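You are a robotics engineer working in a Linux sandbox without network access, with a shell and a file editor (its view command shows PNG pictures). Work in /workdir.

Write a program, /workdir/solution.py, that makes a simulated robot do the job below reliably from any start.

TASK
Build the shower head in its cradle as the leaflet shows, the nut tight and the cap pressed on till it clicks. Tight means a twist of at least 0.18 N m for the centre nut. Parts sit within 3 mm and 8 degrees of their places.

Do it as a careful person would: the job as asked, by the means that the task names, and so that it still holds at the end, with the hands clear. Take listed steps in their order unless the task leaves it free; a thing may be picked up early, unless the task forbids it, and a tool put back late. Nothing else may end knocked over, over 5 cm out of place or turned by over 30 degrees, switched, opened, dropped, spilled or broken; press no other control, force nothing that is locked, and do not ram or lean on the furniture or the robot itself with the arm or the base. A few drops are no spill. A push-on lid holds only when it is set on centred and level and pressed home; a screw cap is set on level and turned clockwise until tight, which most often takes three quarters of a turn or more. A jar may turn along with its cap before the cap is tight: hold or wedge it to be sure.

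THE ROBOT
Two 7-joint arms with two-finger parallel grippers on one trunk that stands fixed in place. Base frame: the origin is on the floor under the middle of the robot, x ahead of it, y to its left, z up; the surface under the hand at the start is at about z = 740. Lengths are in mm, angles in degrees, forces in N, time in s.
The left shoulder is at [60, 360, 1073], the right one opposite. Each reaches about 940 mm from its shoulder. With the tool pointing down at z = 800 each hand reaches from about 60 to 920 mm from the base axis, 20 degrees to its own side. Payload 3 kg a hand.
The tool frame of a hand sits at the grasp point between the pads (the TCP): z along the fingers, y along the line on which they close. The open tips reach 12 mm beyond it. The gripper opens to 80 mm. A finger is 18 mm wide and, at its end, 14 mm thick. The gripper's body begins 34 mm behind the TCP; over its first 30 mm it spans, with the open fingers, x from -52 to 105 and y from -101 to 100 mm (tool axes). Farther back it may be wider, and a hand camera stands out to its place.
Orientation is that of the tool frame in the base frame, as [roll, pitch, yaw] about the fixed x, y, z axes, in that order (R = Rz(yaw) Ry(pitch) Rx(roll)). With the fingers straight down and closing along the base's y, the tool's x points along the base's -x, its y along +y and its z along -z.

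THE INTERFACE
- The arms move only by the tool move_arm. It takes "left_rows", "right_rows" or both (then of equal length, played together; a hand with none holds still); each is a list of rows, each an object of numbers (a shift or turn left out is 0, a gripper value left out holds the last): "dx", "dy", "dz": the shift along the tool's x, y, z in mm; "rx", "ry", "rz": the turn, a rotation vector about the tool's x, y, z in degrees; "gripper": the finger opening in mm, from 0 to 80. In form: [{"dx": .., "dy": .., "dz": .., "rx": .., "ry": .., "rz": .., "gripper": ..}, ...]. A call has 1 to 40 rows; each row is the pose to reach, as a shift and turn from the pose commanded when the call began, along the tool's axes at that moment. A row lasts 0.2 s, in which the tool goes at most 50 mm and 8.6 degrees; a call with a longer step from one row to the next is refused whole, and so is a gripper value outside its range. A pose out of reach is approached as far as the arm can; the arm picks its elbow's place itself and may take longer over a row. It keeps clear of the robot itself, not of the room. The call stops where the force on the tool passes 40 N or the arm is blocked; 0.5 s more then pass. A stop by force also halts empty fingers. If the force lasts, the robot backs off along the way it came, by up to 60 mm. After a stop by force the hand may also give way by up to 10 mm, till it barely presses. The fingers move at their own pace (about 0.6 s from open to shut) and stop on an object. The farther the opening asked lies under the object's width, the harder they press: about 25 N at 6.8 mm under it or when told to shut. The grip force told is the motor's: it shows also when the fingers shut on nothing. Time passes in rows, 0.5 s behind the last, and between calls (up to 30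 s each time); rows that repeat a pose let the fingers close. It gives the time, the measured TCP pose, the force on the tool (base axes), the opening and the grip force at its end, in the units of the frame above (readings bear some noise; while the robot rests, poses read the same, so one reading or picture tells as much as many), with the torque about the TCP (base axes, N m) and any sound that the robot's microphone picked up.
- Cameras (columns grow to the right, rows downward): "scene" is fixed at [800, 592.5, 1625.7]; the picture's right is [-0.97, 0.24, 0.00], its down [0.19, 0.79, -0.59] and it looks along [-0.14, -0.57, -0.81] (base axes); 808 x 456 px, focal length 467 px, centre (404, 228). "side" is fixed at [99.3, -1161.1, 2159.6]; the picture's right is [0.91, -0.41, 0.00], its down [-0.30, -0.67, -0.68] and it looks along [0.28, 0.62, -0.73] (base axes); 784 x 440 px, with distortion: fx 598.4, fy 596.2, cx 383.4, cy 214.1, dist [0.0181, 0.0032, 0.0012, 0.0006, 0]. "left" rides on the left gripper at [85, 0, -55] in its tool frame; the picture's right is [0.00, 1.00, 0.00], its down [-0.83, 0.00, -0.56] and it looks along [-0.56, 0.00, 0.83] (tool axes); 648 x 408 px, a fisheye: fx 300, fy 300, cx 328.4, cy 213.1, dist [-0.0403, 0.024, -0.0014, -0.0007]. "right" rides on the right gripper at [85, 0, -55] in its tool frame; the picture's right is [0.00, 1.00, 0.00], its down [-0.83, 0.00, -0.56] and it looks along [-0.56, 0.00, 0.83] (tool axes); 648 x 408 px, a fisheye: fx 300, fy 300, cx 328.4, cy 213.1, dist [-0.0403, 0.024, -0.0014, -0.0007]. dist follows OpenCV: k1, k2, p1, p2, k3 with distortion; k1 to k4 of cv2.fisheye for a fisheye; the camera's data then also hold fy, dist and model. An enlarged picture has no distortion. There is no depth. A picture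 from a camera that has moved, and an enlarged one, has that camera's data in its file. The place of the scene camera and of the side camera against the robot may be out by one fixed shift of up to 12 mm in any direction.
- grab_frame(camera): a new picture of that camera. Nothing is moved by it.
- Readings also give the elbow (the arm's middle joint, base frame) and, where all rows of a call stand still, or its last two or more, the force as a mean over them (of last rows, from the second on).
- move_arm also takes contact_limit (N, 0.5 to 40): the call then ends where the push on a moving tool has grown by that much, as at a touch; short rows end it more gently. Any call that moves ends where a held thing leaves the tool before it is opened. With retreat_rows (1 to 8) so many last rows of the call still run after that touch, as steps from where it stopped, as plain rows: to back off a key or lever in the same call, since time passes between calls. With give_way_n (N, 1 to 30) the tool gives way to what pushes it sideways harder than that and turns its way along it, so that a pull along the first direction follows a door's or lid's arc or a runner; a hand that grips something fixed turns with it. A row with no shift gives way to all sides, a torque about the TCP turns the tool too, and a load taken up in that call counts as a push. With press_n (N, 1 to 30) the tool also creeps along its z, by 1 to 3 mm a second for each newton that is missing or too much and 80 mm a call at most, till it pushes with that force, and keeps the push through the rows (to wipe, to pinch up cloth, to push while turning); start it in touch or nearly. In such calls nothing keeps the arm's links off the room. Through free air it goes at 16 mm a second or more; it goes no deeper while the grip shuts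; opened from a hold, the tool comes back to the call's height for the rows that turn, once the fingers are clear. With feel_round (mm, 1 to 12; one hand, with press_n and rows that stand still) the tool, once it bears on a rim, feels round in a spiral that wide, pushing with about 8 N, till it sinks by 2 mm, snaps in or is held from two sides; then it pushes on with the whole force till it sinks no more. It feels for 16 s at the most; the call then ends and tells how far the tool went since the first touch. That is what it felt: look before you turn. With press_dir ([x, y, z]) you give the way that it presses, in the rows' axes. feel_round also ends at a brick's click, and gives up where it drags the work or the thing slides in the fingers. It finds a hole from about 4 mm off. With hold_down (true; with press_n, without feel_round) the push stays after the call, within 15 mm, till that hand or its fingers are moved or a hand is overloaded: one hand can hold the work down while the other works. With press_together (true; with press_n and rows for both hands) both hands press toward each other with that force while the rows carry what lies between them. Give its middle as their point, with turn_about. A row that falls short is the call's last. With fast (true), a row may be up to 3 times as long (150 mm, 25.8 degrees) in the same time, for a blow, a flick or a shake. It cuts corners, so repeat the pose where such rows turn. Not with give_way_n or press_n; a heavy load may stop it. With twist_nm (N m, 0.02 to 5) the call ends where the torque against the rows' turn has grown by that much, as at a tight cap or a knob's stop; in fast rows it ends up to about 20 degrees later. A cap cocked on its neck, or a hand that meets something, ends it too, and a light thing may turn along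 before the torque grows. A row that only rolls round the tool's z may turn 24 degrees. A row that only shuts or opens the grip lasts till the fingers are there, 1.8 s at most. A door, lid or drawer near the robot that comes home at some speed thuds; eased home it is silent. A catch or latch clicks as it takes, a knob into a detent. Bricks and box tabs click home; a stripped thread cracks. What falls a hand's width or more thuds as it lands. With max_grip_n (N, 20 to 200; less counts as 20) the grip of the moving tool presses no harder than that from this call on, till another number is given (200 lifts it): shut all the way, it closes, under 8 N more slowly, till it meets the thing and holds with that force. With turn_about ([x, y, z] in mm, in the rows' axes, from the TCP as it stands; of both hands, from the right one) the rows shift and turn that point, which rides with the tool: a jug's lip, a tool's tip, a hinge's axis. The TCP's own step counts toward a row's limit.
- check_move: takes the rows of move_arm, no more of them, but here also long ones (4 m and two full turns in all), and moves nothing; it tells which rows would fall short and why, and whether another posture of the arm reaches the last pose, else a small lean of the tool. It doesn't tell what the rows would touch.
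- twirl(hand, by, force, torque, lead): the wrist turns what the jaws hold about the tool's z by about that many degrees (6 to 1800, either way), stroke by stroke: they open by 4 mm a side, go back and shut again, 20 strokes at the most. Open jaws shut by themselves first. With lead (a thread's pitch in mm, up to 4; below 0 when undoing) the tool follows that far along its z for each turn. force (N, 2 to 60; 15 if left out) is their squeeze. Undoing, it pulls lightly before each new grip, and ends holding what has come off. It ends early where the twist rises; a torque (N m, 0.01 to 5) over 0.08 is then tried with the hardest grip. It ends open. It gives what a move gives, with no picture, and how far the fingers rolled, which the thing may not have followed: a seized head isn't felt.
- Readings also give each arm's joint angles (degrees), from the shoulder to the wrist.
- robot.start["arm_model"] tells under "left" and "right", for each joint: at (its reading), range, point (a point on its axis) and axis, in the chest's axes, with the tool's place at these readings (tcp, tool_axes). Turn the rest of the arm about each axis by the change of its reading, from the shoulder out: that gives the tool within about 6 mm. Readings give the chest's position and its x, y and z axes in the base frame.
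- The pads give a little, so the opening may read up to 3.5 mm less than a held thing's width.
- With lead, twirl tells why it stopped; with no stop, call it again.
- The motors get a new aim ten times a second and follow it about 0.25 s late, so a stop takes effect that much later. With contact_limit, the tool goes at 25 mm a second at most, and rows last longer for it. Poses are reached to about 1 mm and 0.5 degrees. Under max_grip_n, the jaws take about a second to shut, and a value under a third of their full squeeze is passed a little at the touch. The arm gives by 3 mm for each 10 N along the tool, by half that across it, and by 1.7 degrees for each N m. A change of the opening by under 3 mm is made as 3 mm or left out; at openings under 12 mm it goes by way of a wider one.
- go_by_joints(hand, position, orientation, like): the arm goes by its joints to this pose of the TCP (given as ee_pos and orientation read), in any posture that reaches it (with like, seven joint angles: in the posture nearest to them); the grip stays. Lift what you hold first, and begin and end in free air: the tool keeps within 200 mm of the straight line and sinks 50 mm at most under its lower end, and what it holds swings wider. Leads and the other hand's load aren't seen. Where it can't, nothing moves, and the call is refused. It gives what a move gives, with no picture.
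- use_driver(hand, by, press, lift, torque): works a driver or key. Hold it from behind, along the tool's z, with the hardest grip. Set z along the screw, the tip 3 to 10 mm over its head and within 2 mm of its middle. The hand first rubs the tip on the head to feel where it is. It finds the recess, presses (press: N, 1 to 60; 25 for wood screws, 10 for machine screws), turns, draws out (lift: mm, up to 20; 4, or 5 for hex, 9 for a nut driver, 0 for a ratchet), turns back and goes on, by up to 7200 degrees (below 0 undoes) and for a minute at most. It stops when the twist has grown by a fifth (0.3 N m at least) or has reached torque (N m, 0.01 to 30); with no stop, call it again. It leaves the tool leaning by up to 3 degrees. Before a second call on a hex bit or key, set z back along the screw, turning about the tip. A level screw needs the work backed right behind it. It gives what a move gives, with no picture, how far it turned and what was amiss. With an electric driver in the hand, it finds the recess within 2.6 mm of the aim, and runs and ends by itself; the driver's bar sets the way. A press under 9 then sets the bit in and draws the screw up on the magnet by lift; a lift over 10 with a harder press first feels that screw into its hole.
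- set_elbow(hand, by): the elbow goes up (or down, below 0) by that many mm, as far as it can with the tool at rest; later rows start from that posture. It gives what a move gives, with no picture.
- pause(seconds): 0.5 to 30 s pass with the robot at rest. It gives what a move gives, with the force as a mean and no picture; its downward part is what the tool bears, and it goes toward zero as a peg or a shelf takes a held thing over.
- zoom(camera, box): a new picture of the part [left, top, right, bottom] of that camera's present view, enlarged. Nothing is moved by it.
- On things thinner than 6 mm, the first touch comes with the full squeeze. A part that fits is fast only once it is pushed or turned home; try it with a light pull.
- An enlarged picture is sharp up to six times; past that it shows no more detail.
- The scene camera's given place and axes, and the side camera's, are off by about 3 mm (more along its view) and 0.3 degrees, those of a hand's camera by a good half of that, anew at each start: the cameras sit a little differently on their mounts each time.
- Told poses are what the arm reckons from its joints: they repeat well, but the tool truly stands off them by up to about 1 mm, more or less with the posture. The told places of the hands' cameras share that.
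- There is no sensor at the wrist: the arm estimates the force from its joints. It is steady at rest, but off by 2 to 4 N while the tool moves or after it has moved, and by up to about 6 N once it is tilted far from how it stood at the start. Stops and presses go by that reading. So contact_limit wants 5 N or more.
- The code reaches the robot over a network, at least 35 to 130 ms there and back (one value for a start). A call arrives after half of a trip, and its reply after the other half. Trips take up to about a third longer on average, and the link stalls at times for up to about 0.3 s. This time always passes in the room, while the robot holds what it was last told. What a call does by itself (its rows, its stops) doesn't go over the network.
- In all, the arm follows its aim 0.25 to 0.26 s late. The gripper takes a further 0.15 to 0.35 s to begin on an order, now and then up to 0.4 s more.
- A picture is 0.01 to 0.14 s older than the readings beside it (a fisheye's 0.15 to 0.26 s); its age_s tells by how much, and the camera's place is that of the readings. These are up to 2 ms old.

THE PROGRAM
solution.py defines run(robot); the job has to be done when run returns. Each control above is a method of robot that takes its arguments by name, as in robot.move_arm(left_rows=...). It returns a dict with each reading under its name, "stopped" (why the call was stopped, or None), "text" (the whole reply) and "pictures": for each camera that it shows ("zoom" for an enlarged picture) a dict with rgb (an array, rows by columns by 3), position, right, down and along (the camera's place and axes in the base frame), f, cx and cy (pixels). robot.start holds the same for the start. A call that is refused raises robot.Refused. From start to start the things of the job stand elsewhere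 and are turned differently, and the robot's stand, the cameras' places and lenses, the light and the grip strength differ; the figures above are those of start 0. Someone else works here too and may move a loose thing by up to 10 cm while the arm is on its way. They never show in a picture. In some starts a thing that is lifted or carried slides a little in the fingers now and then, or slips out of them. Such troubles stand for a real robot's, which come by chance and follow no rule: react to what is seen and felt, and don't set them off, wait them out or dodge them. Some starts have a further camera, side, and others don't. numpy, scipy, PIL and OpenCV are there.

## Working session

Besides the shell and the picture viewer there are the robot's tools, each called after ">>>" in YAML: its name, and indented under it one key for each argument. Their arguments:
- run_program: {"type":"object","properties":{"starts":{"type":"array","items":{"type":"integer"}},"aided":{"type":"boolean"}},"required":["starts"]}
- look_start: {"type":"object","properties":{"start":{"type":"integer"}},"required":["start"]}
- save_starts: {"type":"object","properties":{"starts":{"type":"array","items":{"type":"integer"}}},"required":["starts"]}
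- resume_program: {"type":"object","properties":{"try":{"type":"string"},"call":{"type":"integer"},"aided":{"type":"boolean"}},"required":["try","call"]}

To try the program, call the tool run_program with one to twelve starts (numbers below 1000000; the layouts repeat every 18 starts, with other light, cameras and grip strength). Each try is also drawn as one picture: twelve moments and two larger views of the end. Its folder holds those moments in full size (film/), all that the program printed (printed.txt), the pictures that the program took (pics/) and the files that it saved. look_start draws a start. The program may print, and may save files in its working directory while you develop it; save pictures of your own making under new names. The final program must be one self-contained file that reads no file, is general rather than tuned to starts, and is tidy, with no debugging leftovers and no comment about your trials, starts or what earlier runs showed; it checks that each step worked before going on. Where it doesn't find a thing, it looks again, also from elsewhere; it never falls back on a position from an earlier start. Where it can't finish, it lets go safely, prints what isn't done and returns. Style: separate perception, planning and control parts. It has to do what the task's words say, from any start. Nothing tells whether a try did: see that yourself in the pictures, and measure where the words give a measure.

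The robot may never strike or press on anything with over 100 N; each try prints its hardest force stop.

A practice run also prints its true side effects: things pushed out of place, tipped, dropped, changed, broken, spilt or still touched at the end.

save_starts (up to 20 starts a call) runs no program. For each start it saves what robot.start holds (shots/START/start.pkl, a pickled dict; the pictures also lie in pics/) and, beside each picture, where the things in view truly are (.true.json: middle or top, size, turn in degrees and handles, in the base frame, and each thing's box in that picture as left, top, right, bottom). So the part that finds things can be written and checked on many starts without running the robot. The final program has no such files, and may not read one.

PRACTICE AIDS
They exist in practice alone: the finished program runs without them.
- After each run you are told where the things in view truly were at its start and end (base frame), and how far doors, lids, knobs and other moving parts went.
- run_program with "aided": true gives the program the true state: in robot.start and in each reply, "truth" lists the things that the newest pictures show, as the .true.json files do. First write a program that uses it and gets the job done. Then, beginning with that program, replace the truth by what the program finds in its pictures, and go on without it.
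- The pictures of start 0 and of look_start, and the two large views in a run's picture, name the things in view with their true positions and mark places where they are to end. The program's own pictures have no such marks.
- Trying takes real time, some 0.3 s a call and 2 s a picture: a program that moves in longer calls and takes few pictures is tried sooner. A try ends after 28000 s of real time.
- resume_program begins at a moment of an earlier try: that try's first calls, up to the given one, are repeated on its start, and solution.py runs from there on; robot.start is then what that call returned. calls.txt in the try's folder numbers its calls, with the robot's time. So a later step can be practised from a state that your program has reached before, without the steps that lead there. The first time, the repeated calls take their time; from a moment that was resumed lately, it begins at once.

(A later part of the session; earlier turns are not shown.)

```bash
cd /workdir; cat dev/src/50_plan.py dev/src/55_grasp.py
```

```text
# ------------------------------------------------------------------ planning

class Arm:
    """What an arm reaches, and how its wrist gets from one pose to another.

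    Where a method takes `tools`, that is one tool pose or an array of them.
    """
    STRETCH = 710.0                 # usable distance from shoulder to wrist
    HAND, WRIST_OFFSET = 207.0, 88.0
    FOREARM_RADIUS = 62.0
    ROLL_RANGE = 150.0              # usable roll of the last joint to either side of its middle
    STROKE = 128.0                  # the part of it that is used for screwing

    def __init__(self, shoulder):
        self.shoulder = shoulder
        self.side = np.sign(shoulder[1])

    def neutral_yaw(self, points):
        """The tool's yaw with the last joint in the middle of its range."""
        return heading(points - self.shoulder) - 45.0 * self.side

    def yaw(self, tools):
        """The way the camera faces, counted so that the last joint never wraps."""
        return self.neutral_yaw(tools[..., :3, 3]) + self.roll(tools)

    def roll(self, tools):
        """How far the last joint is from the middle of its range."""
        across, along = tools[..., :3, 0], tools[..., :3, 2]
        facing = along * across[..., 2:] / (along[..., 2:] - 1) - across
        return wrap(heading(facing) - self.neutral_yaw(tools[..., :3, 3]))

    def wrist(self, tools):
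        """The middle of the wrist and the axis of its hinge."""
        axis = tools[..., :3, 2]
        end = tools[..., :3, 3] - self.HAND * axis
        hinge = unit(np.cross(axis, end - self.shoulder))
        return end - self.WRIST_OFFSET * np.cross(hinge, axis), hinge

    def stretch(self, tools):
        return np.linalg.norm(self.wrist(tools)[0] - self.shoulder, axis=-1)

    def reaches(self, tools):
        stretch = self.stretch(tools)
        return (np.abs(self.roll(tools)) < self.ROLL_RANGE) & (stretch > 230) & (stretch < self.STRETCH)

    def forearm_gap(self, tools, points):
        """How far the wrist and the forearm, which bulges to the left, stay from these points."""
        wrist, hinge = self.wrist(tools)
        back = unit(self.shoulder - wrist)
        core = np.array([wrist + length * back - left * hinge
                         for left, reach in ((0, 300), (35, 150), (70, 120)) for length in range(0, reach, 30)])
        return np.linalg.norm(core[..., None, :] - points, axis=-1).min(axis=(0, -1)) - self.FOREARM_RADIUS

    def line(self, start, end, shift, angle):
        """Poses on the straight way, at most `shift` mm and `angle` degrees apart."""
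        spin = self.yaw(end) - self.yaw(start)
        swing = turn_vector(turn(-spin * UP) @ end[:3, :3] @ start[:3, :3].T)
        way = end[:3, 3] - start[:3, 3]
        count = max(1, math.ceil(max(np.linalg.norm(way) / shift,
                                     np.linalg.norm(swing + spin * UP) / angle * 1.03)))
        return [pose(start[:3, 3] + share * way,
                     turn(share * spin * UP) @ turn(share * swing) @ start[:3, :3])
                for share in np.arange(1, count + 1) / count]


def box_points(x, y, z, spacing):
    """Points on the faces of a box."""
    axes = [np.linspace(low, high, math.ceil((high - low) / spacing) + 1) for low, high in (x, y, z)]
    points = np.stack(np.meshgrid(*axes, indexing="ij"), axis=-1)
    on_face = np.ones(points.shape[:3], bool)
    on_face[1:-1, 1:-1, 1:-1] = False
    return points[on_face]


HAND_BODY = np.vstack([
    box_points((-24, 24), (-102, 102), (-75, -34), 7),      # palm
    box_points((-32, 32), (-102, 102), (-125, -75), 12),
    box_points((-52, -24), (-18, 18), (-82, -42), 7),       # cable box
    box_points((74, 116), (-17, 17), (-86, -46), 7),        # camera
    box_points((30, 74), (-6, 6), (-96, -70), 7),           # camera strut
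    box_points((-55, 55), (-80, 80), (-250, -110), 20)])    # wrist


def finger_points(closed, opened):
    """Points of one finger on its way between two openings."""
    return np.vstack([box_points((-9, 9), (closed / 2, opened / 2 + 14), (-8, 12), 2.5),
                      box_points((-10, 10), (closed / 2 + 6, opened / 2 + 21), (-17, -8), 4),
                      box_points((-11, 11), (closed / 2 + 12, opened / 2 + 28), (-34, -17), 4)])


def hand_points(closed, opened):
    finger = finger_points(closed, opened)
    return np.vstack([HAND_BODY, finger, finger * [1, -1, 1]])


def underside(thing):
    """Points on the underside of a part."""
    model = thing.model
    return apply(thing.pose, [radius * direction(angle) for angle in range(0, 360, 4)
                              for radius in np.linspace(model.bore, model.radius, 2 if model.by_wall else 4)])


class Terrain:
    """Heights of all that stands on the table, on a millimetre grid."""
    MARGINS = (2, 3, 5, 8, 12)

    def __init__(self, table, fixtures, things):
        self.table = table
        fine = np.kron(fixtures, np.ones((TopView.CELL, TopView.CELL)))
        self.heights = np.where(fine > 0, table + fine, 0).astype(np.float32)
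        self._widened = {}
        crown = [POST_TOP * UP, *(HOUSING.radius * direction(angle) + RIM * UP for angle in range(0, 360, 20))]
        self._crowns = [apply(thing.pose, crown) for thing in things if thing.model is HOUSING]
        for thing in things:
            low = np.clip(np.floor(thing.middle[:2] - thing.model.radius - AREA_CORNER) - 2, 0, AREA_SIZE)
            high = np.clip(low + 2 * thing.model.radius + 6, 0, AREA_SIZE)
            window = tuple(slice(int(first), int(last)) for first, last in zip(low, high))
            places = np.moveaxis(np.mgrid[window], 0, -1) + AREA_CORNER
            self.heights[window] = np.maximum(self.heights[window], thing.top(places))

    def admits(self, arm, tools):
        """Which tool poses the arm reaches with its forearm clear of the housing."""
        admitted = arm.reaches(tools)
        for crown in self._crowns:
            admitted &= arm.forearm_gap(tools, crown) > 20
        return admitted

    def overlap(self, points, margin):
        """How far each set of points (the last axes) has to rise to be over all within the margin."""
        if margin not in self._widened:
            disc = cv2.getStructuringElement(cv2.MORPH_ELLIPSE, (2 * margin + 1,) * 2)
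            self._widened[margin] = np.maximum(cv2.dilate(self.heights, disc), self.table)
        cells = np.clip(np.round(points[..., :2]).astype(int) - AREA_CORNER, 0, AREA_SIZE - 1)
        return np.max(self._widened[margin][cells[..., 0], cells[..., 1]] - points[..., 2], axis=-1)

    def clearance(self, points):
        """The widest margin by which each set of points clears everything."""
        clear = np.zeros(points.shape[:-2])
        for margin in self.MARGINS:
            clear[self.overlap(points, margin) < -0.8] = margin
        return clear


class World:
    """What is known of the housing, of the parts in it and of the table round it."""

    def __init__(self, housing):
        self.housing = housing
        self.table = housing.pose[2, 3]
        self.fitted, self.loose = [], []
        self.missed = []        # things that a close look didn't find where they seemed to be
        self.fixtures = self.room = np.zeros(TopView.SHAPE)

    def update(self, top_view):
        wanted = [step.model for step in STEPS[len(self.fitted):]]
        self.loose = top_view.find_parts(wanted, self.housing, self.missed)
        for thing in self.loose:
            thing.pose = raised(thing.pose, max(0, self.table - underside(thing)[:, 2].min()))
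        self.fixtures = top_view.fixtures([self.housing, *self.loose])
        self.room = top_view.room()

    def things(self, without=()):
        return [thing for thing in (self.housing, *self.fitted, *self.loose) if thing not in without]

    def terrain(self, without=()):
        return Terrain(self.table, self.fixtures, self.things(without))

    def lasting_terrain(self):
        """What will be in the way to the end: the fixtures and the closed housing."""
        return Terrain(self.table, self.fixtures, [self.housing, Thing(FACE, raised(self.housing.pose, RIM))])

    def part(self, model):
        return next((thing for thing in self.fitted if thing.model is model), None)

    def is_in_housing(self, thing):
        return apart(thing.pose, self.housing.pose) < HOUSING.radius

    def nearest(self, place, reach):
        """The loose things that come within reach of a pose, the nearest first."""
        gaps = {thing: apart(thing.pose, place) - thing.model.radius for thing in self.loose}
        return sorted((thing for thing in gaps if gaps[thing] < reach), key=gaps.get)

    def add_fitted(self, part, step):
        """Takes a part as fitted; where it has little play, its seat tells more than its picture."""
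        seat = self.seat(step)
        if part.model.sixfold:
            part.pose = upright([*part.pose[:2, 3], seat[2, 3]], yaw_of(part.pose))
        elif not step.proud:
            part.pose = seat
        self.fitted.append(part)

    def move_housing(self, place):
        shift = np.append(place[:2] - self.housing.pose[:2, 3], 0)
        for thing in (self.housing, *self.fitted):
            thing.pose = shifted(thing.pose, shift)

    def seat(self, step):
        """The pose in which a step's part is to end; the leaflet's top is the base's x."""
        carrier = self.part(CARRIER)
        yaw = wrap(yaw_of(carrier.pose), 60) if carrier else 0.0
        place = (self.part(NUT) or self.housing).pose[:3, 3]
        if step.socket is not None or step.model is TURBINE:
            place = carrier.pose[:3, 3]
        if step.socket is not None:
            place = place + POD_CIRCLE * direction(yaw + step.socket)
        return upright([*place[:2], self.table + step.seat], yaw)

    def covering(self, part):
        """The loose things that lie over a part."""
        model = part.model
        places = np.array([part.middle[:2] + radius * direction(angle)[:2] for angle in range(0, 360, 5)
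                           for radius in np.linspace(model.bore + 0.5, model.radius - 0.5, 8)])
        own = part.top(places)
        return [other for other in self.loose
                if other is not part and (other.model.large or other.pose[2, 3] > self.table + 3)
                and np.any((other.top(places) > own) & np.isfinite(own) & (other.middle[2] > part.middle[2] - 3))]


@dataclass
class Grasp:
    part: Thing
    arm: Arm
    local: np.ndarray   # the tool's pose in the part's frame
    opening: float
    clearance: float
    cost: float
    plan: object = None  # what is then done with the part

    @property
    def tool(self):
        return self.part.pose @ self.local


@dataclass
class Release:
    yaw: float          # turn of the part against its seat
    drop: float         # height over the seat at which the fingers let go
    cost: float


@dataclass
class Sweep:
    """A move that takes a part along the table, with a finger or with the held seal."""
    part: Thing
    arm: Arm
    tool: np.ndarray    # the tool's pose at the start
    way: np.ndarray     # its shift from there
    cost: float


@dataclass
class Holding:
    yaw: float          # the way the fingers point
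    approach: list
    tool: np.ndarray


def cheapest(plans):
    """The plan that costs least; None if there is no feasible one."""
    return min((plan for plan in plans if plan and plan.cost < np.inf), key=lambda plan: plan.cost, default=None)


LEANS = (0, 4, -4, 8, -8, 12, -12, 17, -17, 22, -22, -27, -32, -38)
SLACK, LEAST_SLACK = 10.0, 6.0      # how much wider than a part the fingers open


def grip_pose(model, yaw, lean, side=1):
    """The tool's pose, in the part's frame, with the pads on the gripped wall."""
    radius, tips = model.grip
    cos, sin = math.cos(math.radians(lean)), abs(math.sin(math.radians(lean)))
    tips = max(tips - (9 * cos - 4 * sin) * sin / cos, model.grip_low)
    pads = np.array([0, side * radius * model.by_wall, tips + 4 * cos + 9 * sin])
    rotation = pointing(0, lean)
    return upright((0, 0, 0), yaw) @ pose(pads - 8 * rotation[:, 2], rotation)


def plan_release(arm, load, seat, terrain, most_drop, margin=0, yaws=None):
    """How to turn a held part on its seat so that the fingers have room; None if they haven't."""
    if yaws is None:
        yaws = range(0, 360, 60 if load.model.sixfold else 2 if load.model is TURBINE else 5)
    options = [(yaw, turned(seat, yaw) @ inverse(load.pose)) for yaw in yaws]
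    options = [(yaw, tool) for yaw, tool in options if arm.reaches(tool) and arm.reaches(raised(tool, 60))]
    if not options:
        return None
    width = load.model.width
    points = apply_each([tool for _, tool in options], hand_points(width, width + SLACK))
    drops = np.array([np.maximum(terrain.overlap(points, margin + more) + 0.6, 0) for more in (0, 1, 3)])
    costs = 0.3 * drops[0] + 0.15 * np.minimum(drops[1:], drops[0] + 10).sum(axis=0)
    roll = Arm.STROKE if load.model is NUT else 0
    return cheapest(Release(yaw, drop, cost + 0.01 * abs(arm.roll(tool) - roll))
                    for (yaw, tool), drop, cost in zip(options, drops[0], costs) if drop <= most_drop)


@functools.cache
def grip_poses(model, lean):
    return np.array([grip_pose(model, yaw, lean, side) for yaw in range(0, 360, 6)
                     for side in ((1, -1) if model.by_wall else (1,))])


def grasp_options(arms, part, terrain, leans=LEANS):
    """All grasps of a part that the arms reach without touching anything else, the upright ones first."""
    model = part.model
    for lean, arm in itertools.product(leans, arms):
        poses = grip_poses(model, lean)
        poses = poses[terrain.admits(arm, part.pose @ poses)]
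        tools = part.pose @ poses
        costs = (0.5 * abs(lean) + 0.015 * np.abs(arm.roll(tools)) + 0.01 * arm.stretch(tools)
                 - 0.02 * arm.side * tools[:, 1, 3])
        for slack in (SLACK, LEAST_SLACK):
            clearances = terrain.clearance(apply_each(tools, hand_points(model.width, model.width + slack)))
            for local, cost, clearance in zip(poses, costs, clearances):
                if clearance:
                    yield Grasp(part, arm, local, model.width + slack, clearance,
                                cost + 30 / clearance + SLACK - slack)


def plan_grasp(arms, part, world, purpose=None):
    """The best grasp of a part.

    `purpose` plans, for an arm and its load, what is then done with the part, or gives None.
    """
    options = sorted(grasp_options(arms, part, world.terrain(without=[part])), key=lambda grasp: grasp.cost)
    if purpose is None:
        return options[0] if options else None
    best, least, plans = None, np.inf, {}
    for grasp in options:
        if grasp.cost >= least:
            break
        load = Thing(part.model, inverse(grasp.local))
        spin = round(yaw_of(grasp.local)) % 60 if part.model.sixfold else 0
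        key = (grasp.arm, spin, *np.round(load.pose[:3, 2:], 2).ravel())
        if key not in plans:
            plans[key] = purpose(grasp.arm, load)
        grasp.plan = plans[key]
        if grasp.plan and grasp.cost + grasp.plan.cost < least:
            best, least = grasp, grasp.cost + grasp.plan.cost
    return best


def fitting(step, world):
    """The purpose of putting a part into its place."""
    terrain = world.terrain(without=[thing for thing in world.loose if world.is_in_housing(thing)])

    def purpose(arm, load):
        if step.model is NUT and abs(load.pose[2, 2]) < 0.999:      # the wrist has to turn it
            return None
        return plan_release(arm, load, world.seat(step), terrain, step.drop, margin=1)
    return purpose


def any_grasp(arms, part, terrain):
    return next(grasp_options(arms, part, terrain), None)


def easy_grasp(arms, part, terrain):
    """A fairly upright grasp with room to spare, even if the part lies a little farther off than it seems."""
    farther = Thing(part.model, shifted(part.pose, (3, 0, 0)))
    options = grasp_options(arms, farther, terrain, [lean for lean in LEANS if abs(lean) < 25])
    return next((grasp for grasp in options if grasp.clearance >= 5), None)


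def rake_poses(model, grip):
    """Tool poses with the seal round a part that is to be drawn along x, the roomy ones first.

    The seal is slanted: low behind the part, high on the side where it is gripped.
    """
    poses = []
    shapes = [(8, 0), (14, 0), (20, 0), (20, 15), (14, 25), (8, 20), (8, 35), (6, 48)]
    for gap, (slant, aside), side in itertools.product((10, 5.5), shapes, (1, -1)):
        if aside or side > 0:
            offset = (SEAL.bore * math.cos(math.radians(slant)) - model.radius - gap) * direction(side * aside)
            rise = 1.2 + SEAL.radius * math.sin(math.radians(slant))
            slanted = pose(offset + rise * UP, turn((0, -slant, 0)))
            poses += [turned(slanted, spin - heading(grip[:3, 3])) for spin in (0, 30, -30, 60, -60, 90, -90)]
    return np.array(poses) @ grip


@functools.cache
def push_poses(model):
    """Tool poses with one finger of the open hand behind a part that is to be pushed along x, the upright ones first."""
    poses = []
    tilts = sorted(itertools.product((0, 10, -10, 20, -20, 32, -32), (0, 15, -15, 28, -28, 38, -38)),
                   key=lambda tilt: math.hypot(*tilt))
    for (lean, slant), yaw, side in itertools.product(tilts, (0, 90, 180, 270), (1, -1)):
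        pitch, roll = (slant, lean) if yaw % 180 else (lean, slant)
        rotation = turn((0, pitch, 0)) @ turn((roll, 0, 0)) @ pointing(yaw)
        if side * rotation[2, 1] < 0.01:
            finger = finger_points(80, 80) * [1, side, 1] @ rotation.T
            tip = rotation @ (0, side * 47, 12)
            for height in (2, 6.5)[:1 + (model.height > 11)]:
                rise = height - finger[:, 2].min()
                lead = finger[finger[:, 2] + rise < model.height + 2, 0].max()
                poses.append(pose((-lead - model.radius - 5, -tip[1], rise), rotation))
    return np.array(poses)


class Sweeper:
    """Plans how to take a part along the table to where the fingers get at it."""
    IDLE = 8            # the way before the part is met
    AWKWARD, STUCK = 100, 300      # costs of ending where it is hard, or still not possible, to grasp

    def __init__(self, arms, part, world, ignored=()):
        self.arms, self.part = arms, part
        self.terrain, self.lasting = world.terrain(without=[part, *ignored]), world.lasting_terrain()
        self.end_cost = functools.cache(self._end_cost)

    def _end_cost(self, angle, length):
        end = Thing(self.part.model, shifted(self.part.pose, length * direction(angle)))
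        crowding = 60 / max(self.terrain.clearance(underside(end) + UP), 1)
        for find, extra in ((easy_grasp, 0), (any_grasp, self.AWKWARD)):
            if grasp := find(self.arms, end, self.lasting):
                return grasp.cost + extra + crowding - 0.05 * length
        return self.STUCK - length

    def _best(self, arm, starts, points, margin):
        part, terrain, sweeps = self.part, self.terrain, []
        for angle in range(0, 360, 15):
            tools = upright(part.pose[:3, 3], angle) @ starts
            for length in range(0, 140, 8):
                way, moved = length * direction(angle), max(length - self.IDLE, 0)
                tools = tools[terrain.admits(arm, shifted(tools, way))]
                tools = tools[terrain.overlap(apply_each(shifted(tools, way), points), margin) < -0.8]
                if not len(tools) or terrain.overlap(underside(part) + moved * direction(angle) + UP, 2) > 0:
                    break
                if length > 20 and (length < 64 or length % 16 == 0):
                    cost = self.end_cost(angle, moved) + 0.4 * (180 - tilt_of(tools[0]))
                    sweeps.append(Sweep(part, arm, tools[0], way, cost))
        return cheapest(sweeps)

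    def rake(self, arm, load):
        """The purpose of drawing the part with the held seal to where it is easy to grasp."""
        points = np.vstack([hand_points(SEAL.width, SEAL.width), underside(load)])
        sweep = self._best(arm, rake_poses(self.part.model, inverse(load.pose)), points, 4)
        return sweep if sweep and sweep.cost < self.AWKWARD - 10 else None

    def push(self):
        return cheapest(self._best(arm, push_poses(self.part.model), hand_points(80, 80), 3) for arm in self.arms)


def plan_push(arms, parts, world):
    """A push with a finger for one of these parts, if it lies where no grasp gets at it."""
    lasting = world.lasting_terrain()
    return cheapest(Sweeper(arms, part, world).push() for part in parts
                    if not (part.model.large or world.is_in_housing(part) or world.covering(part)
                            or any_grasp(arms, part, lasting)))


def plan_gathering(arms, world):
    """The next move toward having all small parts where the fingers get at them, if there is one.

    It is a grasp of the seal with the purpose of raking, or a grasp of a thing in the way with no purpose.
    """
    seal = next((thing for thing in world.loose if thing.model is SEAL), None)
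    lasting = world.lasting_terrain()
    stuck = [part for part in world.loose if seal and not part.model.large and not easy_grasp(arms, part, lasting)]
    for part in stuck:
        purpose = Sweeper(arms, part, world, [seal]).rake
        grasp = plan_grasp(arms, seal, world, purpose)
        if grasp:
            return (plan_clearing(arms, [seal], world), None) if world.covering(seal) else (grasp, purpose)
    for part in stuck:
        grasp = plan_grasp(arms, seal, world, Sweeper(arms, part, world, world.loose).rake)
        if grasp:
            middle = shifted(grasp.plan.tool @ inverse(grasp.local), grasp.plan.way / 2)
            grasp = first_grasp(arms, [thing for thing in world.nearest(middle, 130) if thing is not seal], world)
            if grasp:
                return grasp, None
    return None, None


def first_grasp(arms, things, world):
    """A grasp of the first of these things that lies free."""
    grasps = (plan_grasp(arms, thing, world) for thing in things if not world.covering(thing))
    return next(filter(None, grasps), None)


def plan_clearing(arms, parts, world, moved=()):
    """A grasp of the thing that has to be put aside before one of these parts can be fitted.

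    With no part in sight, that is a large one which may hide it and isn't yet among the `moved`.
    """
    suspects = [thing for part in parts for thing in world.covering(part) or [part, *world.nearest(part.pose, 110)]]
    if not parts:
        suspects = sorted((thing for thing in world.loose if thing.model.large and thing.model not in moved),
                          key=lambda thing: (thing.model is SEAL, -thing.middle[2]))
    return first_grasp(arms, suspects, world)


def plan_parking(arm, load, here, world):
    """A bare spot of the table to put a held part on, as its pose there."""
    room = world.room.copy()
    for thing in world.things():
        distance = np.linalg.norm(TopView.PLACES - thing.middle[:2], axis=-1)
        room = np.minimum(room, distance - thing.model.radius - 50 * (thing.model is HOUSING))
    easy = arm.shoulder[:2] + [480, 0]
    costs = (0.3 * np.linalg.norm(TopView.PLACES - here[:2], axis=-1) + np.linalg.norm(TopView.PLACES - easy, axis=-1)
             - 8 * np.minimum(room - load.model.radius, 50))
    costs[room < load.model.radius + 12] = np.inf
    terrain = world.terrain()
    for _ in range(12):
        if not np.isfinite(costs.min()):
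            break
        place = TopView.PLACES[np.unravel_index(costs.argmin(), costs.shape)]
        seat = pose([*place, world.table])
        release = plan_release(arm, load, seat, terrain, 3)
        if release:
            return raised(turned(seat, release.yaw), release.drop)
        costs[np.linalg.norm(TopView.PLACES - place, axis=-1) < 40] = np.inf
    return None


def plan_route(arm, start, goal, terrain, points, headroom):
    """Waypoints that take these points of the hand over everything: up first, down last."""
    line = np.array([start, *arm.line(start, goal, 20, 8)])
    places = apply_each(line, points)
    rise = np.maximum(terrain.overlap(places, 14) + 12, terrain.table + headroom - places[..., 2].min(axis=1))
    heights = np.maximum(ndimage.maximum_filter1d(line[:, 2, 3] + rise, 5), line[:, 2, 3])
    line[:, 2, 3] = np.minimum(np.maximum.accumulate(heights), np.maximum.accumulate(heights[::-1])[::-1])
    return [line[0], line[0], *line[1:], line[-1], goal]


def plan_holding(arm, world):
    """How shut fingers get from the side to just over the face's rim; None if they don't."""
    terrain = world.terrain(without=[world.housing, *world.fitted])
    for yaw in -arm.side * np.array([70, 60, 80, 50, 90]):
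        rotation, back = pointing(yaw, 58), -direction(yaw)
        rim = world.housing.pose[:3, 3] + (RIM + 15) * UP + 70 * back
        tool = pose(rim - rotation @ [9, 0, 12], rotation)
        if arm.reaches(tool) and terrain.overlap(apply(tool, HAND_BODY), 12) < -9:
            return Holding(yaw, [shifted(tool, 100 * back + 115 * UP), shifted(tool, 40 * back + 8 * UP)], tool)
    return None
```

```bash
cd /workdir; cat dev/src/60_control.py; cat dev/hooks.py
```

```text
# ------------------------------------------------------------------- control

class Trouble(Exception):
    """Something went otherwise than planned."""


class DeadEnd(Trouble):
    """A trouble that another attempt won't mend."""


class Hand:
    """One arm with its gripper and camera."""
    ROW_SHIFT, ROW_TURN, MAX_ROWS = 40.0, 8.0, 36
    TOUCH, GRIP = 7.0, 30.0

    def __init__(self, robot, name):
        self.robot, self.name = robot, name
        self.offset = np.zeros(3)   # makes the readings of both arms agree
        self.load = None            # the held part, with its pose in the tool's frame
        self.clicked = False        # whether something has snapped in since the last grip
        self._read(robot.start)
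        self.lens = robot.start["pictures"][name]
        self.mount = inverse(self.pose) @ camera_frame(self.lens)
        shoulder = np.add(robot.start["chest position"], robot.start["arm_model"][name]["point"][0])
        self.arm = Arm(shoulder)

    def _read(self, reply):
        self.reply = reply
        self.clicked |= bool(re.search(r"heard:.*(snap|click)", reply.get("text", "")))
        self.opening = float(reply[f"{self.name}_gripper_width"])
        self.squeeze = float(reply[f"{self.name}_grasp_force"])
        self.force = np.array(reply[f"{self.name}_wrist_force"], float)
        self.torque = np.array(reply[f"{self.name}_wrist_torque"], float)

    @property
    def pose(self):
        angles = self.reply[f"{self.name}_orientation"]
        return pose(self.reply[f"{self.name}_ee_pos"] + self.offset,
                    Rotation.from_euler("xyz", angles, degrees=True).as_matrix())

    @property
    def held(self):
        return Thing(self.load.model, self.pose @ self.load.pose)

    # pictures

    def viewpoint(self, point, yaw, lean, distance):
        """The tool pose from which the camera looks straight at a point."""
        rotation = pointing(yaw, lean)
        return pose(point - rotation @ apply(self.mount, distance * UP), rotation)

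    def look(self):
        picture = self.robot.grab_frame(camera=self.name)["pictures"][self.name]
        return View(picture, self.pose @ self.mount)

    def zoom(self, point, radius):
        """A picture of what lies within `radius` of a point, enlarged as far as that allows."""
        whole = View(self.lens, self.pose @ self.mount)
        distance = np.linalg.norm(point - whole.eye)
        if radius > 0.6 * distance:
            return self.look()
        ray = (point - whole.eye) / distance
        across = np.cross(whole.frame[:3, 1], ray)
        sides = np.array([across, np.cross(ray, across)])
        sides *= radius / np.linalg.norm(sides, axis=1, keepdims=True)
        pixels = whole.project(point + np.vstack([sides, -sides]))
        middle = np.clip((pixels.min(axis=0) + pixels.max(axis=0)) / 2, 30, whole.size - 30)
        half = np.maximum(np.ptp(pixels, axis=0) / 2, 40)
        box = np.concatenate([np.maximum(middle - half, 0), np.minimum(middle + half, whole.size)])
        reply = self.robot.zoom(camera=self.name, box=[int(round(edge)) for edge in box])
        return View(reply["pictures"]["zoom"], whole.frame)

    def locate(self, thing, spreads, others=(), axes=np.eye(3), view=None):
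        """Fits a thing in a picture of this hand, minding what hides it."""
        if view is None:
            middle = apply(thing.pose, RIM * UP) if thing.model is HOUSING else thing.middle
            view = self.zoom(middle, 1.1 * thing.model.radius + 3 + 1.5 * max(spreads[-1][:3]))
        near = [other for other in others if other is not thing
                and apart(other.pose, thing.pose) < other.model.radius + thing.model.radius + 110]
        return best_fit(view, thing, spreads, [Gripper(self.pose, self.opening), *near], axes)

    # motion

    def follow(self, poses, opening=None, **options):
        """Plays the poses in one call; gives the reason if it was stopped."""
        rows = []
        for target in poses:
            step = inverse(self.pose) @ target
            values = np.concatenate([step[:3, 3], turn_vector(step[:3, :3])])
            row = dict(zip(("dx", "dy", "dz", "rx", "ry", "rz"), np.round(values, 3).tolist()))
            rows.append(row if opening is None else {**row, "gripper": float(opening)})
        try:
            self._read(self.robot.move_arm(**{f"{self.name}_rows": rows}, **options))
        except self.robot.Refused as refusal:
            raise Trouble(f"a move was refused: {refusal}") from refusal
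        stopped = self.reply["stopped"]
        if self.load and (self.opening < self.load.model.width / 2 or "left the tool" in str(stopped)):
            name, self.load = self.load.model.name, None
            raise Trouble(f"the {name} slipped out of the {self.name} hand")
        return stopped

    def _go(self, targets, step, rest, opening=None, **options):
        path = [self.pose]
        for target in targets:
            path += self.arm.line(path[-1], target, step, self.ROW_TURN)
        path = path[1:] + [path[-1]] * rest
        while path:
            count = 1
            while (count < min(len(path), self.MAX_ROWS)
                   and np.linalg.norm(turn_vector(self.pose[:3, :3].T @ path[count][:3, :3])) < 160):
                count += 1
            stopped = self.follow(path[:count], opening, **options)
            if stopped:
                return stopped
            path = path[count:]
        return None

    def move(self, *targets, opening=None, step=ROW_SHIFT, rest=1):
        """Goes straight through the targets, which lie in free air."""
        stopped = self._go(targets, step, rest, opening)
        if stopped:
            raise Trouble(f"the {self.name} hand was stopped: {stopped}")

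    def feel(self, *targets, step=3.0, force=TOUCH):
        """Goes slowly through the targets until it touches something; tells whether it did."""
        return bool(self._go(targets, step, 1, contact_limit=force))

    def lower(self, goal, gain, step=4.0):
        """Lowers the held part to a pose; tells whether it touched something.

        The joints' play changes with each move, so only the share `gain` of the
        sideways miss is made up for.
        """
        held = self.held.pose
        miss = (held - goal)[:3, 3] * [1, 1, 0]
        skew = turn_vector(held[:3, :3] @ goal[:3, :3].T)
        aim = pose(goal[:3, 3] + (1 - gain) * miss, turn((1 - gain) * skew) @ goal[:3, :3])
        return self.feel(aim @ inverse(self.load.pose), step=step)

    def travel(self, goal, terrain, opening=None):
        """Goes over whatever is in the way; a held part is carried low and slowly."""
        points = hand_points(0, max(self.opening, opening or 0))
        if self.load:
            points = np.vstack([points, underside(self.load)])
        route = plan_route(self.arm, self.pose, goal, terrain, points, 35 if self.load else 60)
        self.move(*route, opening=opening, step=22 if self.load else self.ROW_SHIFT, rest=2)
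        if np.linalg.norm((goal - self.pose)[:3, 3]) > 6:
            raise Trouble(f"the {self.name} hand fell short of its goal")

    def screw(self, centre, angle, pitch=0.0):
        """Turns clockwise round a vertical axis, sinking as a thread does."""
        angles = np.linspace(0, angle, math.ceil(abs(angle) / 7.5) + 1)[1:]
        self.move(*[upright(centre - pitch * share / 360 * UP, -share) @ pose(-centre) @ self.pose
                    for share in angles])

    def bear_down(self, force):
        """Presses on what lies just below, and keeps pressing; tells whether it does."""
        idle = self.force[2]
        self.feel(raised(self.pose, -12), step=0.8)
        stopped = self.follow([self.pose] * 10, press_n=force, hold_down=True,
                              press_dir=np.round(self.pose[:3, :3].T @ -UP, 3).tolist())
        return not stopped and self.force[2] - idle > 0.6 * force

    def shut(self):
        self.clicked = False
        self.follow([self.pose] * 2, 0, max_grip_n=self.GRIP)
        self.follow([self.pose])

    def open(self, opening):
        self.load = None
        self.follow([self.pose] * 3, opening)

    def park(self, table):
        goal = pose([400, 400 * self.arm.side, table + 280], pointing(0))
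        if np.abs(goal - self.pose).max() > 3:
            above = raised(self.pose, max(0, table + 200 - self.pose[2, 3]))
            self.move(above, above, goal, rest=0)
            self._untwist()

    def _untwist(self):
        """The upper arm winds up little by little, until the shoulder's joint runs out; this unwinds it."""
        joints = self.reply[f"{self.name}_joint angles"]
        if abs(joints[2]) > 35:
            with contextlib.suppress(self.robot.Refused):
                self._read(self.robot.go_by_joints(
                    hand=self.name, position=self.reply[f"{self.name}_ee_pos"],
                    orientation=self.reply[f"{self.name}_orientation"], like=(joints * (np.arange(7) % 2)).tolist()))


# ================= DEV ONLY =================
import pickle as _pk, os as _os, sys as _sys, traceback as _tb
np.set_printoptions(precision=2, suppress=True, linewidth=200)
_LOG = open('log.txt', 'w')
def log(*a):
    print(*a, file=_LOG); _LOG.flush()
_STD = ('t:', 'left_', 'right_', 'chest', 'left joints', 'right joints')
_SEEN = {}
def _truth(s):
    T = s.truth
    if isinstance(T, dict): T = [t for v in T.values() for t in (v['things'] if isinstance(v, dict) and 'things' in v else v if isinstance(v, list) else [])]
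    for t in T:
        if not isinstance(t, dict) or 'centre' not in t: continue
        key = (t['name'], *t['centre'], t.get('yaw'), t.get('tilt'))
        if key not in _SEEN:
            _SEEN[key] = 1; log('   TRUE #%d %s %s yaw %s tilt %s' % (s.n, t['name'], t['centre'], t.get('yaw'), t.get('tilt')))
class _Proxy:
    def __init__(s, robot):
        s._r = robot; s.start = robot.start; s.Refused = robot.Refused; s.n = 0; s.truth = {}; s.last = robot.start; s.t = 0
    def __getattr__(s, name):
        f = getattr(s._r, name)
        def call(**kw):
            s.n += 1
            try: r = f(**kw)
            except s.Refused as e:
                log('#%d %s REFUSED %s' % (s.n, name, e)); raise
            if 'truth' in r: s.truth = r['truth']; _truth(s)
            if name in ('zoom', 'grab_frame'): return r
            s.last = r; s.t = r.get('t', s.t)
            h = kw.get('hand') or ('left' if 'left_rows' in kw else 'right')
            rows = kw.get(h + '_rows')
            o = {k: v for k, v in kw.items() if not k.endswith('_rows') and k != 'hand'}
            extra = ' | '.join(l for l in r['text'].split('\n') if not l.startswith(_STD))
            if name == 'check_move':
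                if 'fall short' in extra: log('#%d check %s' % (s.n, extra))
                return r
            log('#%d t=%s %s %s n=%s g=%s %s -> %s %s F%s T%s w=%s gf=%s J%s %s' % (s.n, r.get('t'), h[0].upper(), name if name != 'move_arm' else '', len(rows) if rows else '', rows[-1].get('gripper', '') if rows else '', o or '',
                r.get(h + '_ee_pos'), r.get(h + '_orientation'), r.get(h + '_wrist_force'), r.get(h + '_wrist_torque'), r.get(h + '_gripper_width'), r.get(h + '_grasp_force'), str([round(a) for a in r.get(h + '_joint angles', [])]).replace(' ', ''), extra))
            return r
        return call
_PROXY = [None]; _FITS = []
_solve = EdgeFit.solve
def _solve_logged(self):
    f = _solve(self); n = _PROXY[0].n if _PROXY[0] else 0; k = len(_FITS); _FITS.append(1)
    m = self.thing.model
    log('   fit%d #%d %s %s tilt %.1f yaw %.1f sup %.2f n %d (moved %s)' % (k, n, m.name, f.pose[:3, 3], tilt_of(f.pose), yaw_of(f.pose), f.support, f.count, f.pose[:3, 3] - self.thing.pose[:3, 3]))
    _os.makedirs('fits', exist_ok=True)
    im = (255 * (self.view.rgb[..., ::-1] / 255.) ** 0.7).astype(np.uint8).copy()
    if f.count:
        for u in self.view.project(apply(f.pose, self.points)):
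            cv2.circle(im, (int(u[0] * 16), int(u[1] * 16)), 14, (0, 255, 0) if f.support > .55 else (0, 0, 255), -1, cv2.LINE_AA, 4)
    im = cv2.rotate(im, cv2.ROTATE_180).copy()
    cv2.putText(im, '%d #%d %s %.2f' % (k, n, m.name, f.support), (5, 22), 0, .7, (0, 255, 255), 2)
    cv2.imwrite('fits/%03d.jpg' % k, im)
    return f
EdgeFit.solve = _solve_logged
def _desc(a):
    if isinstance(a, Step): return a.model.name + ('' if a.socket is None else str(a.socket))
    if isinstance(a, Thing): return '%s@%s tilt %.1f yaw %.1f' % (a.model.name, a.pose[:3, 3], tilt_of(a.pose), yaw_of(a.pose))
    if isinstance(a, Grasp): return 'grasp(%s %s yaw %.0f lean %.0f open %.0f cost %.1f)' % (_desc(a.part), 'L' if a.arm.side > 0 else 'R', a.arm.yaw(a.tool), -np.degrees(np.arcsin(a.local[2, 0])), a.opening, a.cost)
    if isinstance(a, np.ndarray) and a.shape == (4, 4): return '%s yaw %.1f' % (a[:3, 3], yaw_of(a))
    if isinstance(a, np.ndarray) and a.shape == (3,): return str(a)
    if isinstance(a, (World, TopView, Hand)) or callable(a): return ''
    return str(a)
def _wrap(cls, name, after=None):
    f = cls.__dict__[name]
    if isinstance(f, staticmethod): return
    def g(self, *a, **k):
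        log('>> %s %s  [call %d]' % (name, ' '.join(_desc(x) for x in a), _PROXY[0].n))
        try: r = f(self, *a, **k)
        except Trouble as e:
            log('!! TROUBLE in %s: %s' % (name, e)); raise
        if r is not None: log('<< %s %s' % (name, _desc(r)))
        if after: after(self, *a)
        return r
    setattr(cls, name, g)
_NS = [0]
def _after_update(w, tv):
    log('   loose', [(t.model.name[:9], *np.round(t.middle).astype(int).tolist()) for t in w.loose])
    COL = np.array([(90,60,30),(255,255,255),(0,0,0),(0,255,0),(255,120,0),(0,0,255),(0,200,200),(0,130,255),(110,150,190)], float)
    sh, seen = tv.layer(7); im = (np.stack(list(sh.values()), -1)[..., :9] @ COL * seen[..., None]).astype(np.uint8)
    im[w.fixtures > 10] = im[w.fixtures > 10] * .5 + [60, 0, 60]; im[w.fixtures == 10] = (20, 70, 130)
    for x in w.things(): cv2.circle(im, tuple(int(v) for v in ((x.middle[:2] - AREA_CORNER) / 2)[::-1]), int(x.model.radius / 2 + 3), (255, 0, 255), 1)
    cv2.imwrite('survey%d.png' % _NS[0], im[::-1, ::-1]); _NS[0] += 1
if 'Fitter' in globals():
    for _n in [n for n, f in vars(Fitter).items() if callable(f) and n not in ('__init__', 'use', 'build', 'check_load', 'measure_load', 'persist', 'look_down', 'recover')]: _wrap(Fitter, _n)
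    _wrap(Fitter, 'measure_load', lambda s: log('   load', s.hand.load.pose[:3, 3], turn_vector(np.diag([-1., 1, -1]) @ s.hand.load.pose[:3, :3] @ turn([0, 0, -yaw_of(pose(rotation=np.diag([-1., 1, -1])) @ s.hand.load.pose)]))))
    _wrap(World, 'update', _after_update)
    _wrap(Lookout, 'find_world', lambda s: log('   offsets', [h.offset for h in s.hands], [h.mount[:3, 3] for h in s.hands]))
_main = globals().get('run')
def run(robot):
    _PROXY[0] = p = _Proxy(robot)
    try:
        (globals().get('experiment') or _main)(p)
    except Exception:
        log(_tb.format_exc()); raise
```

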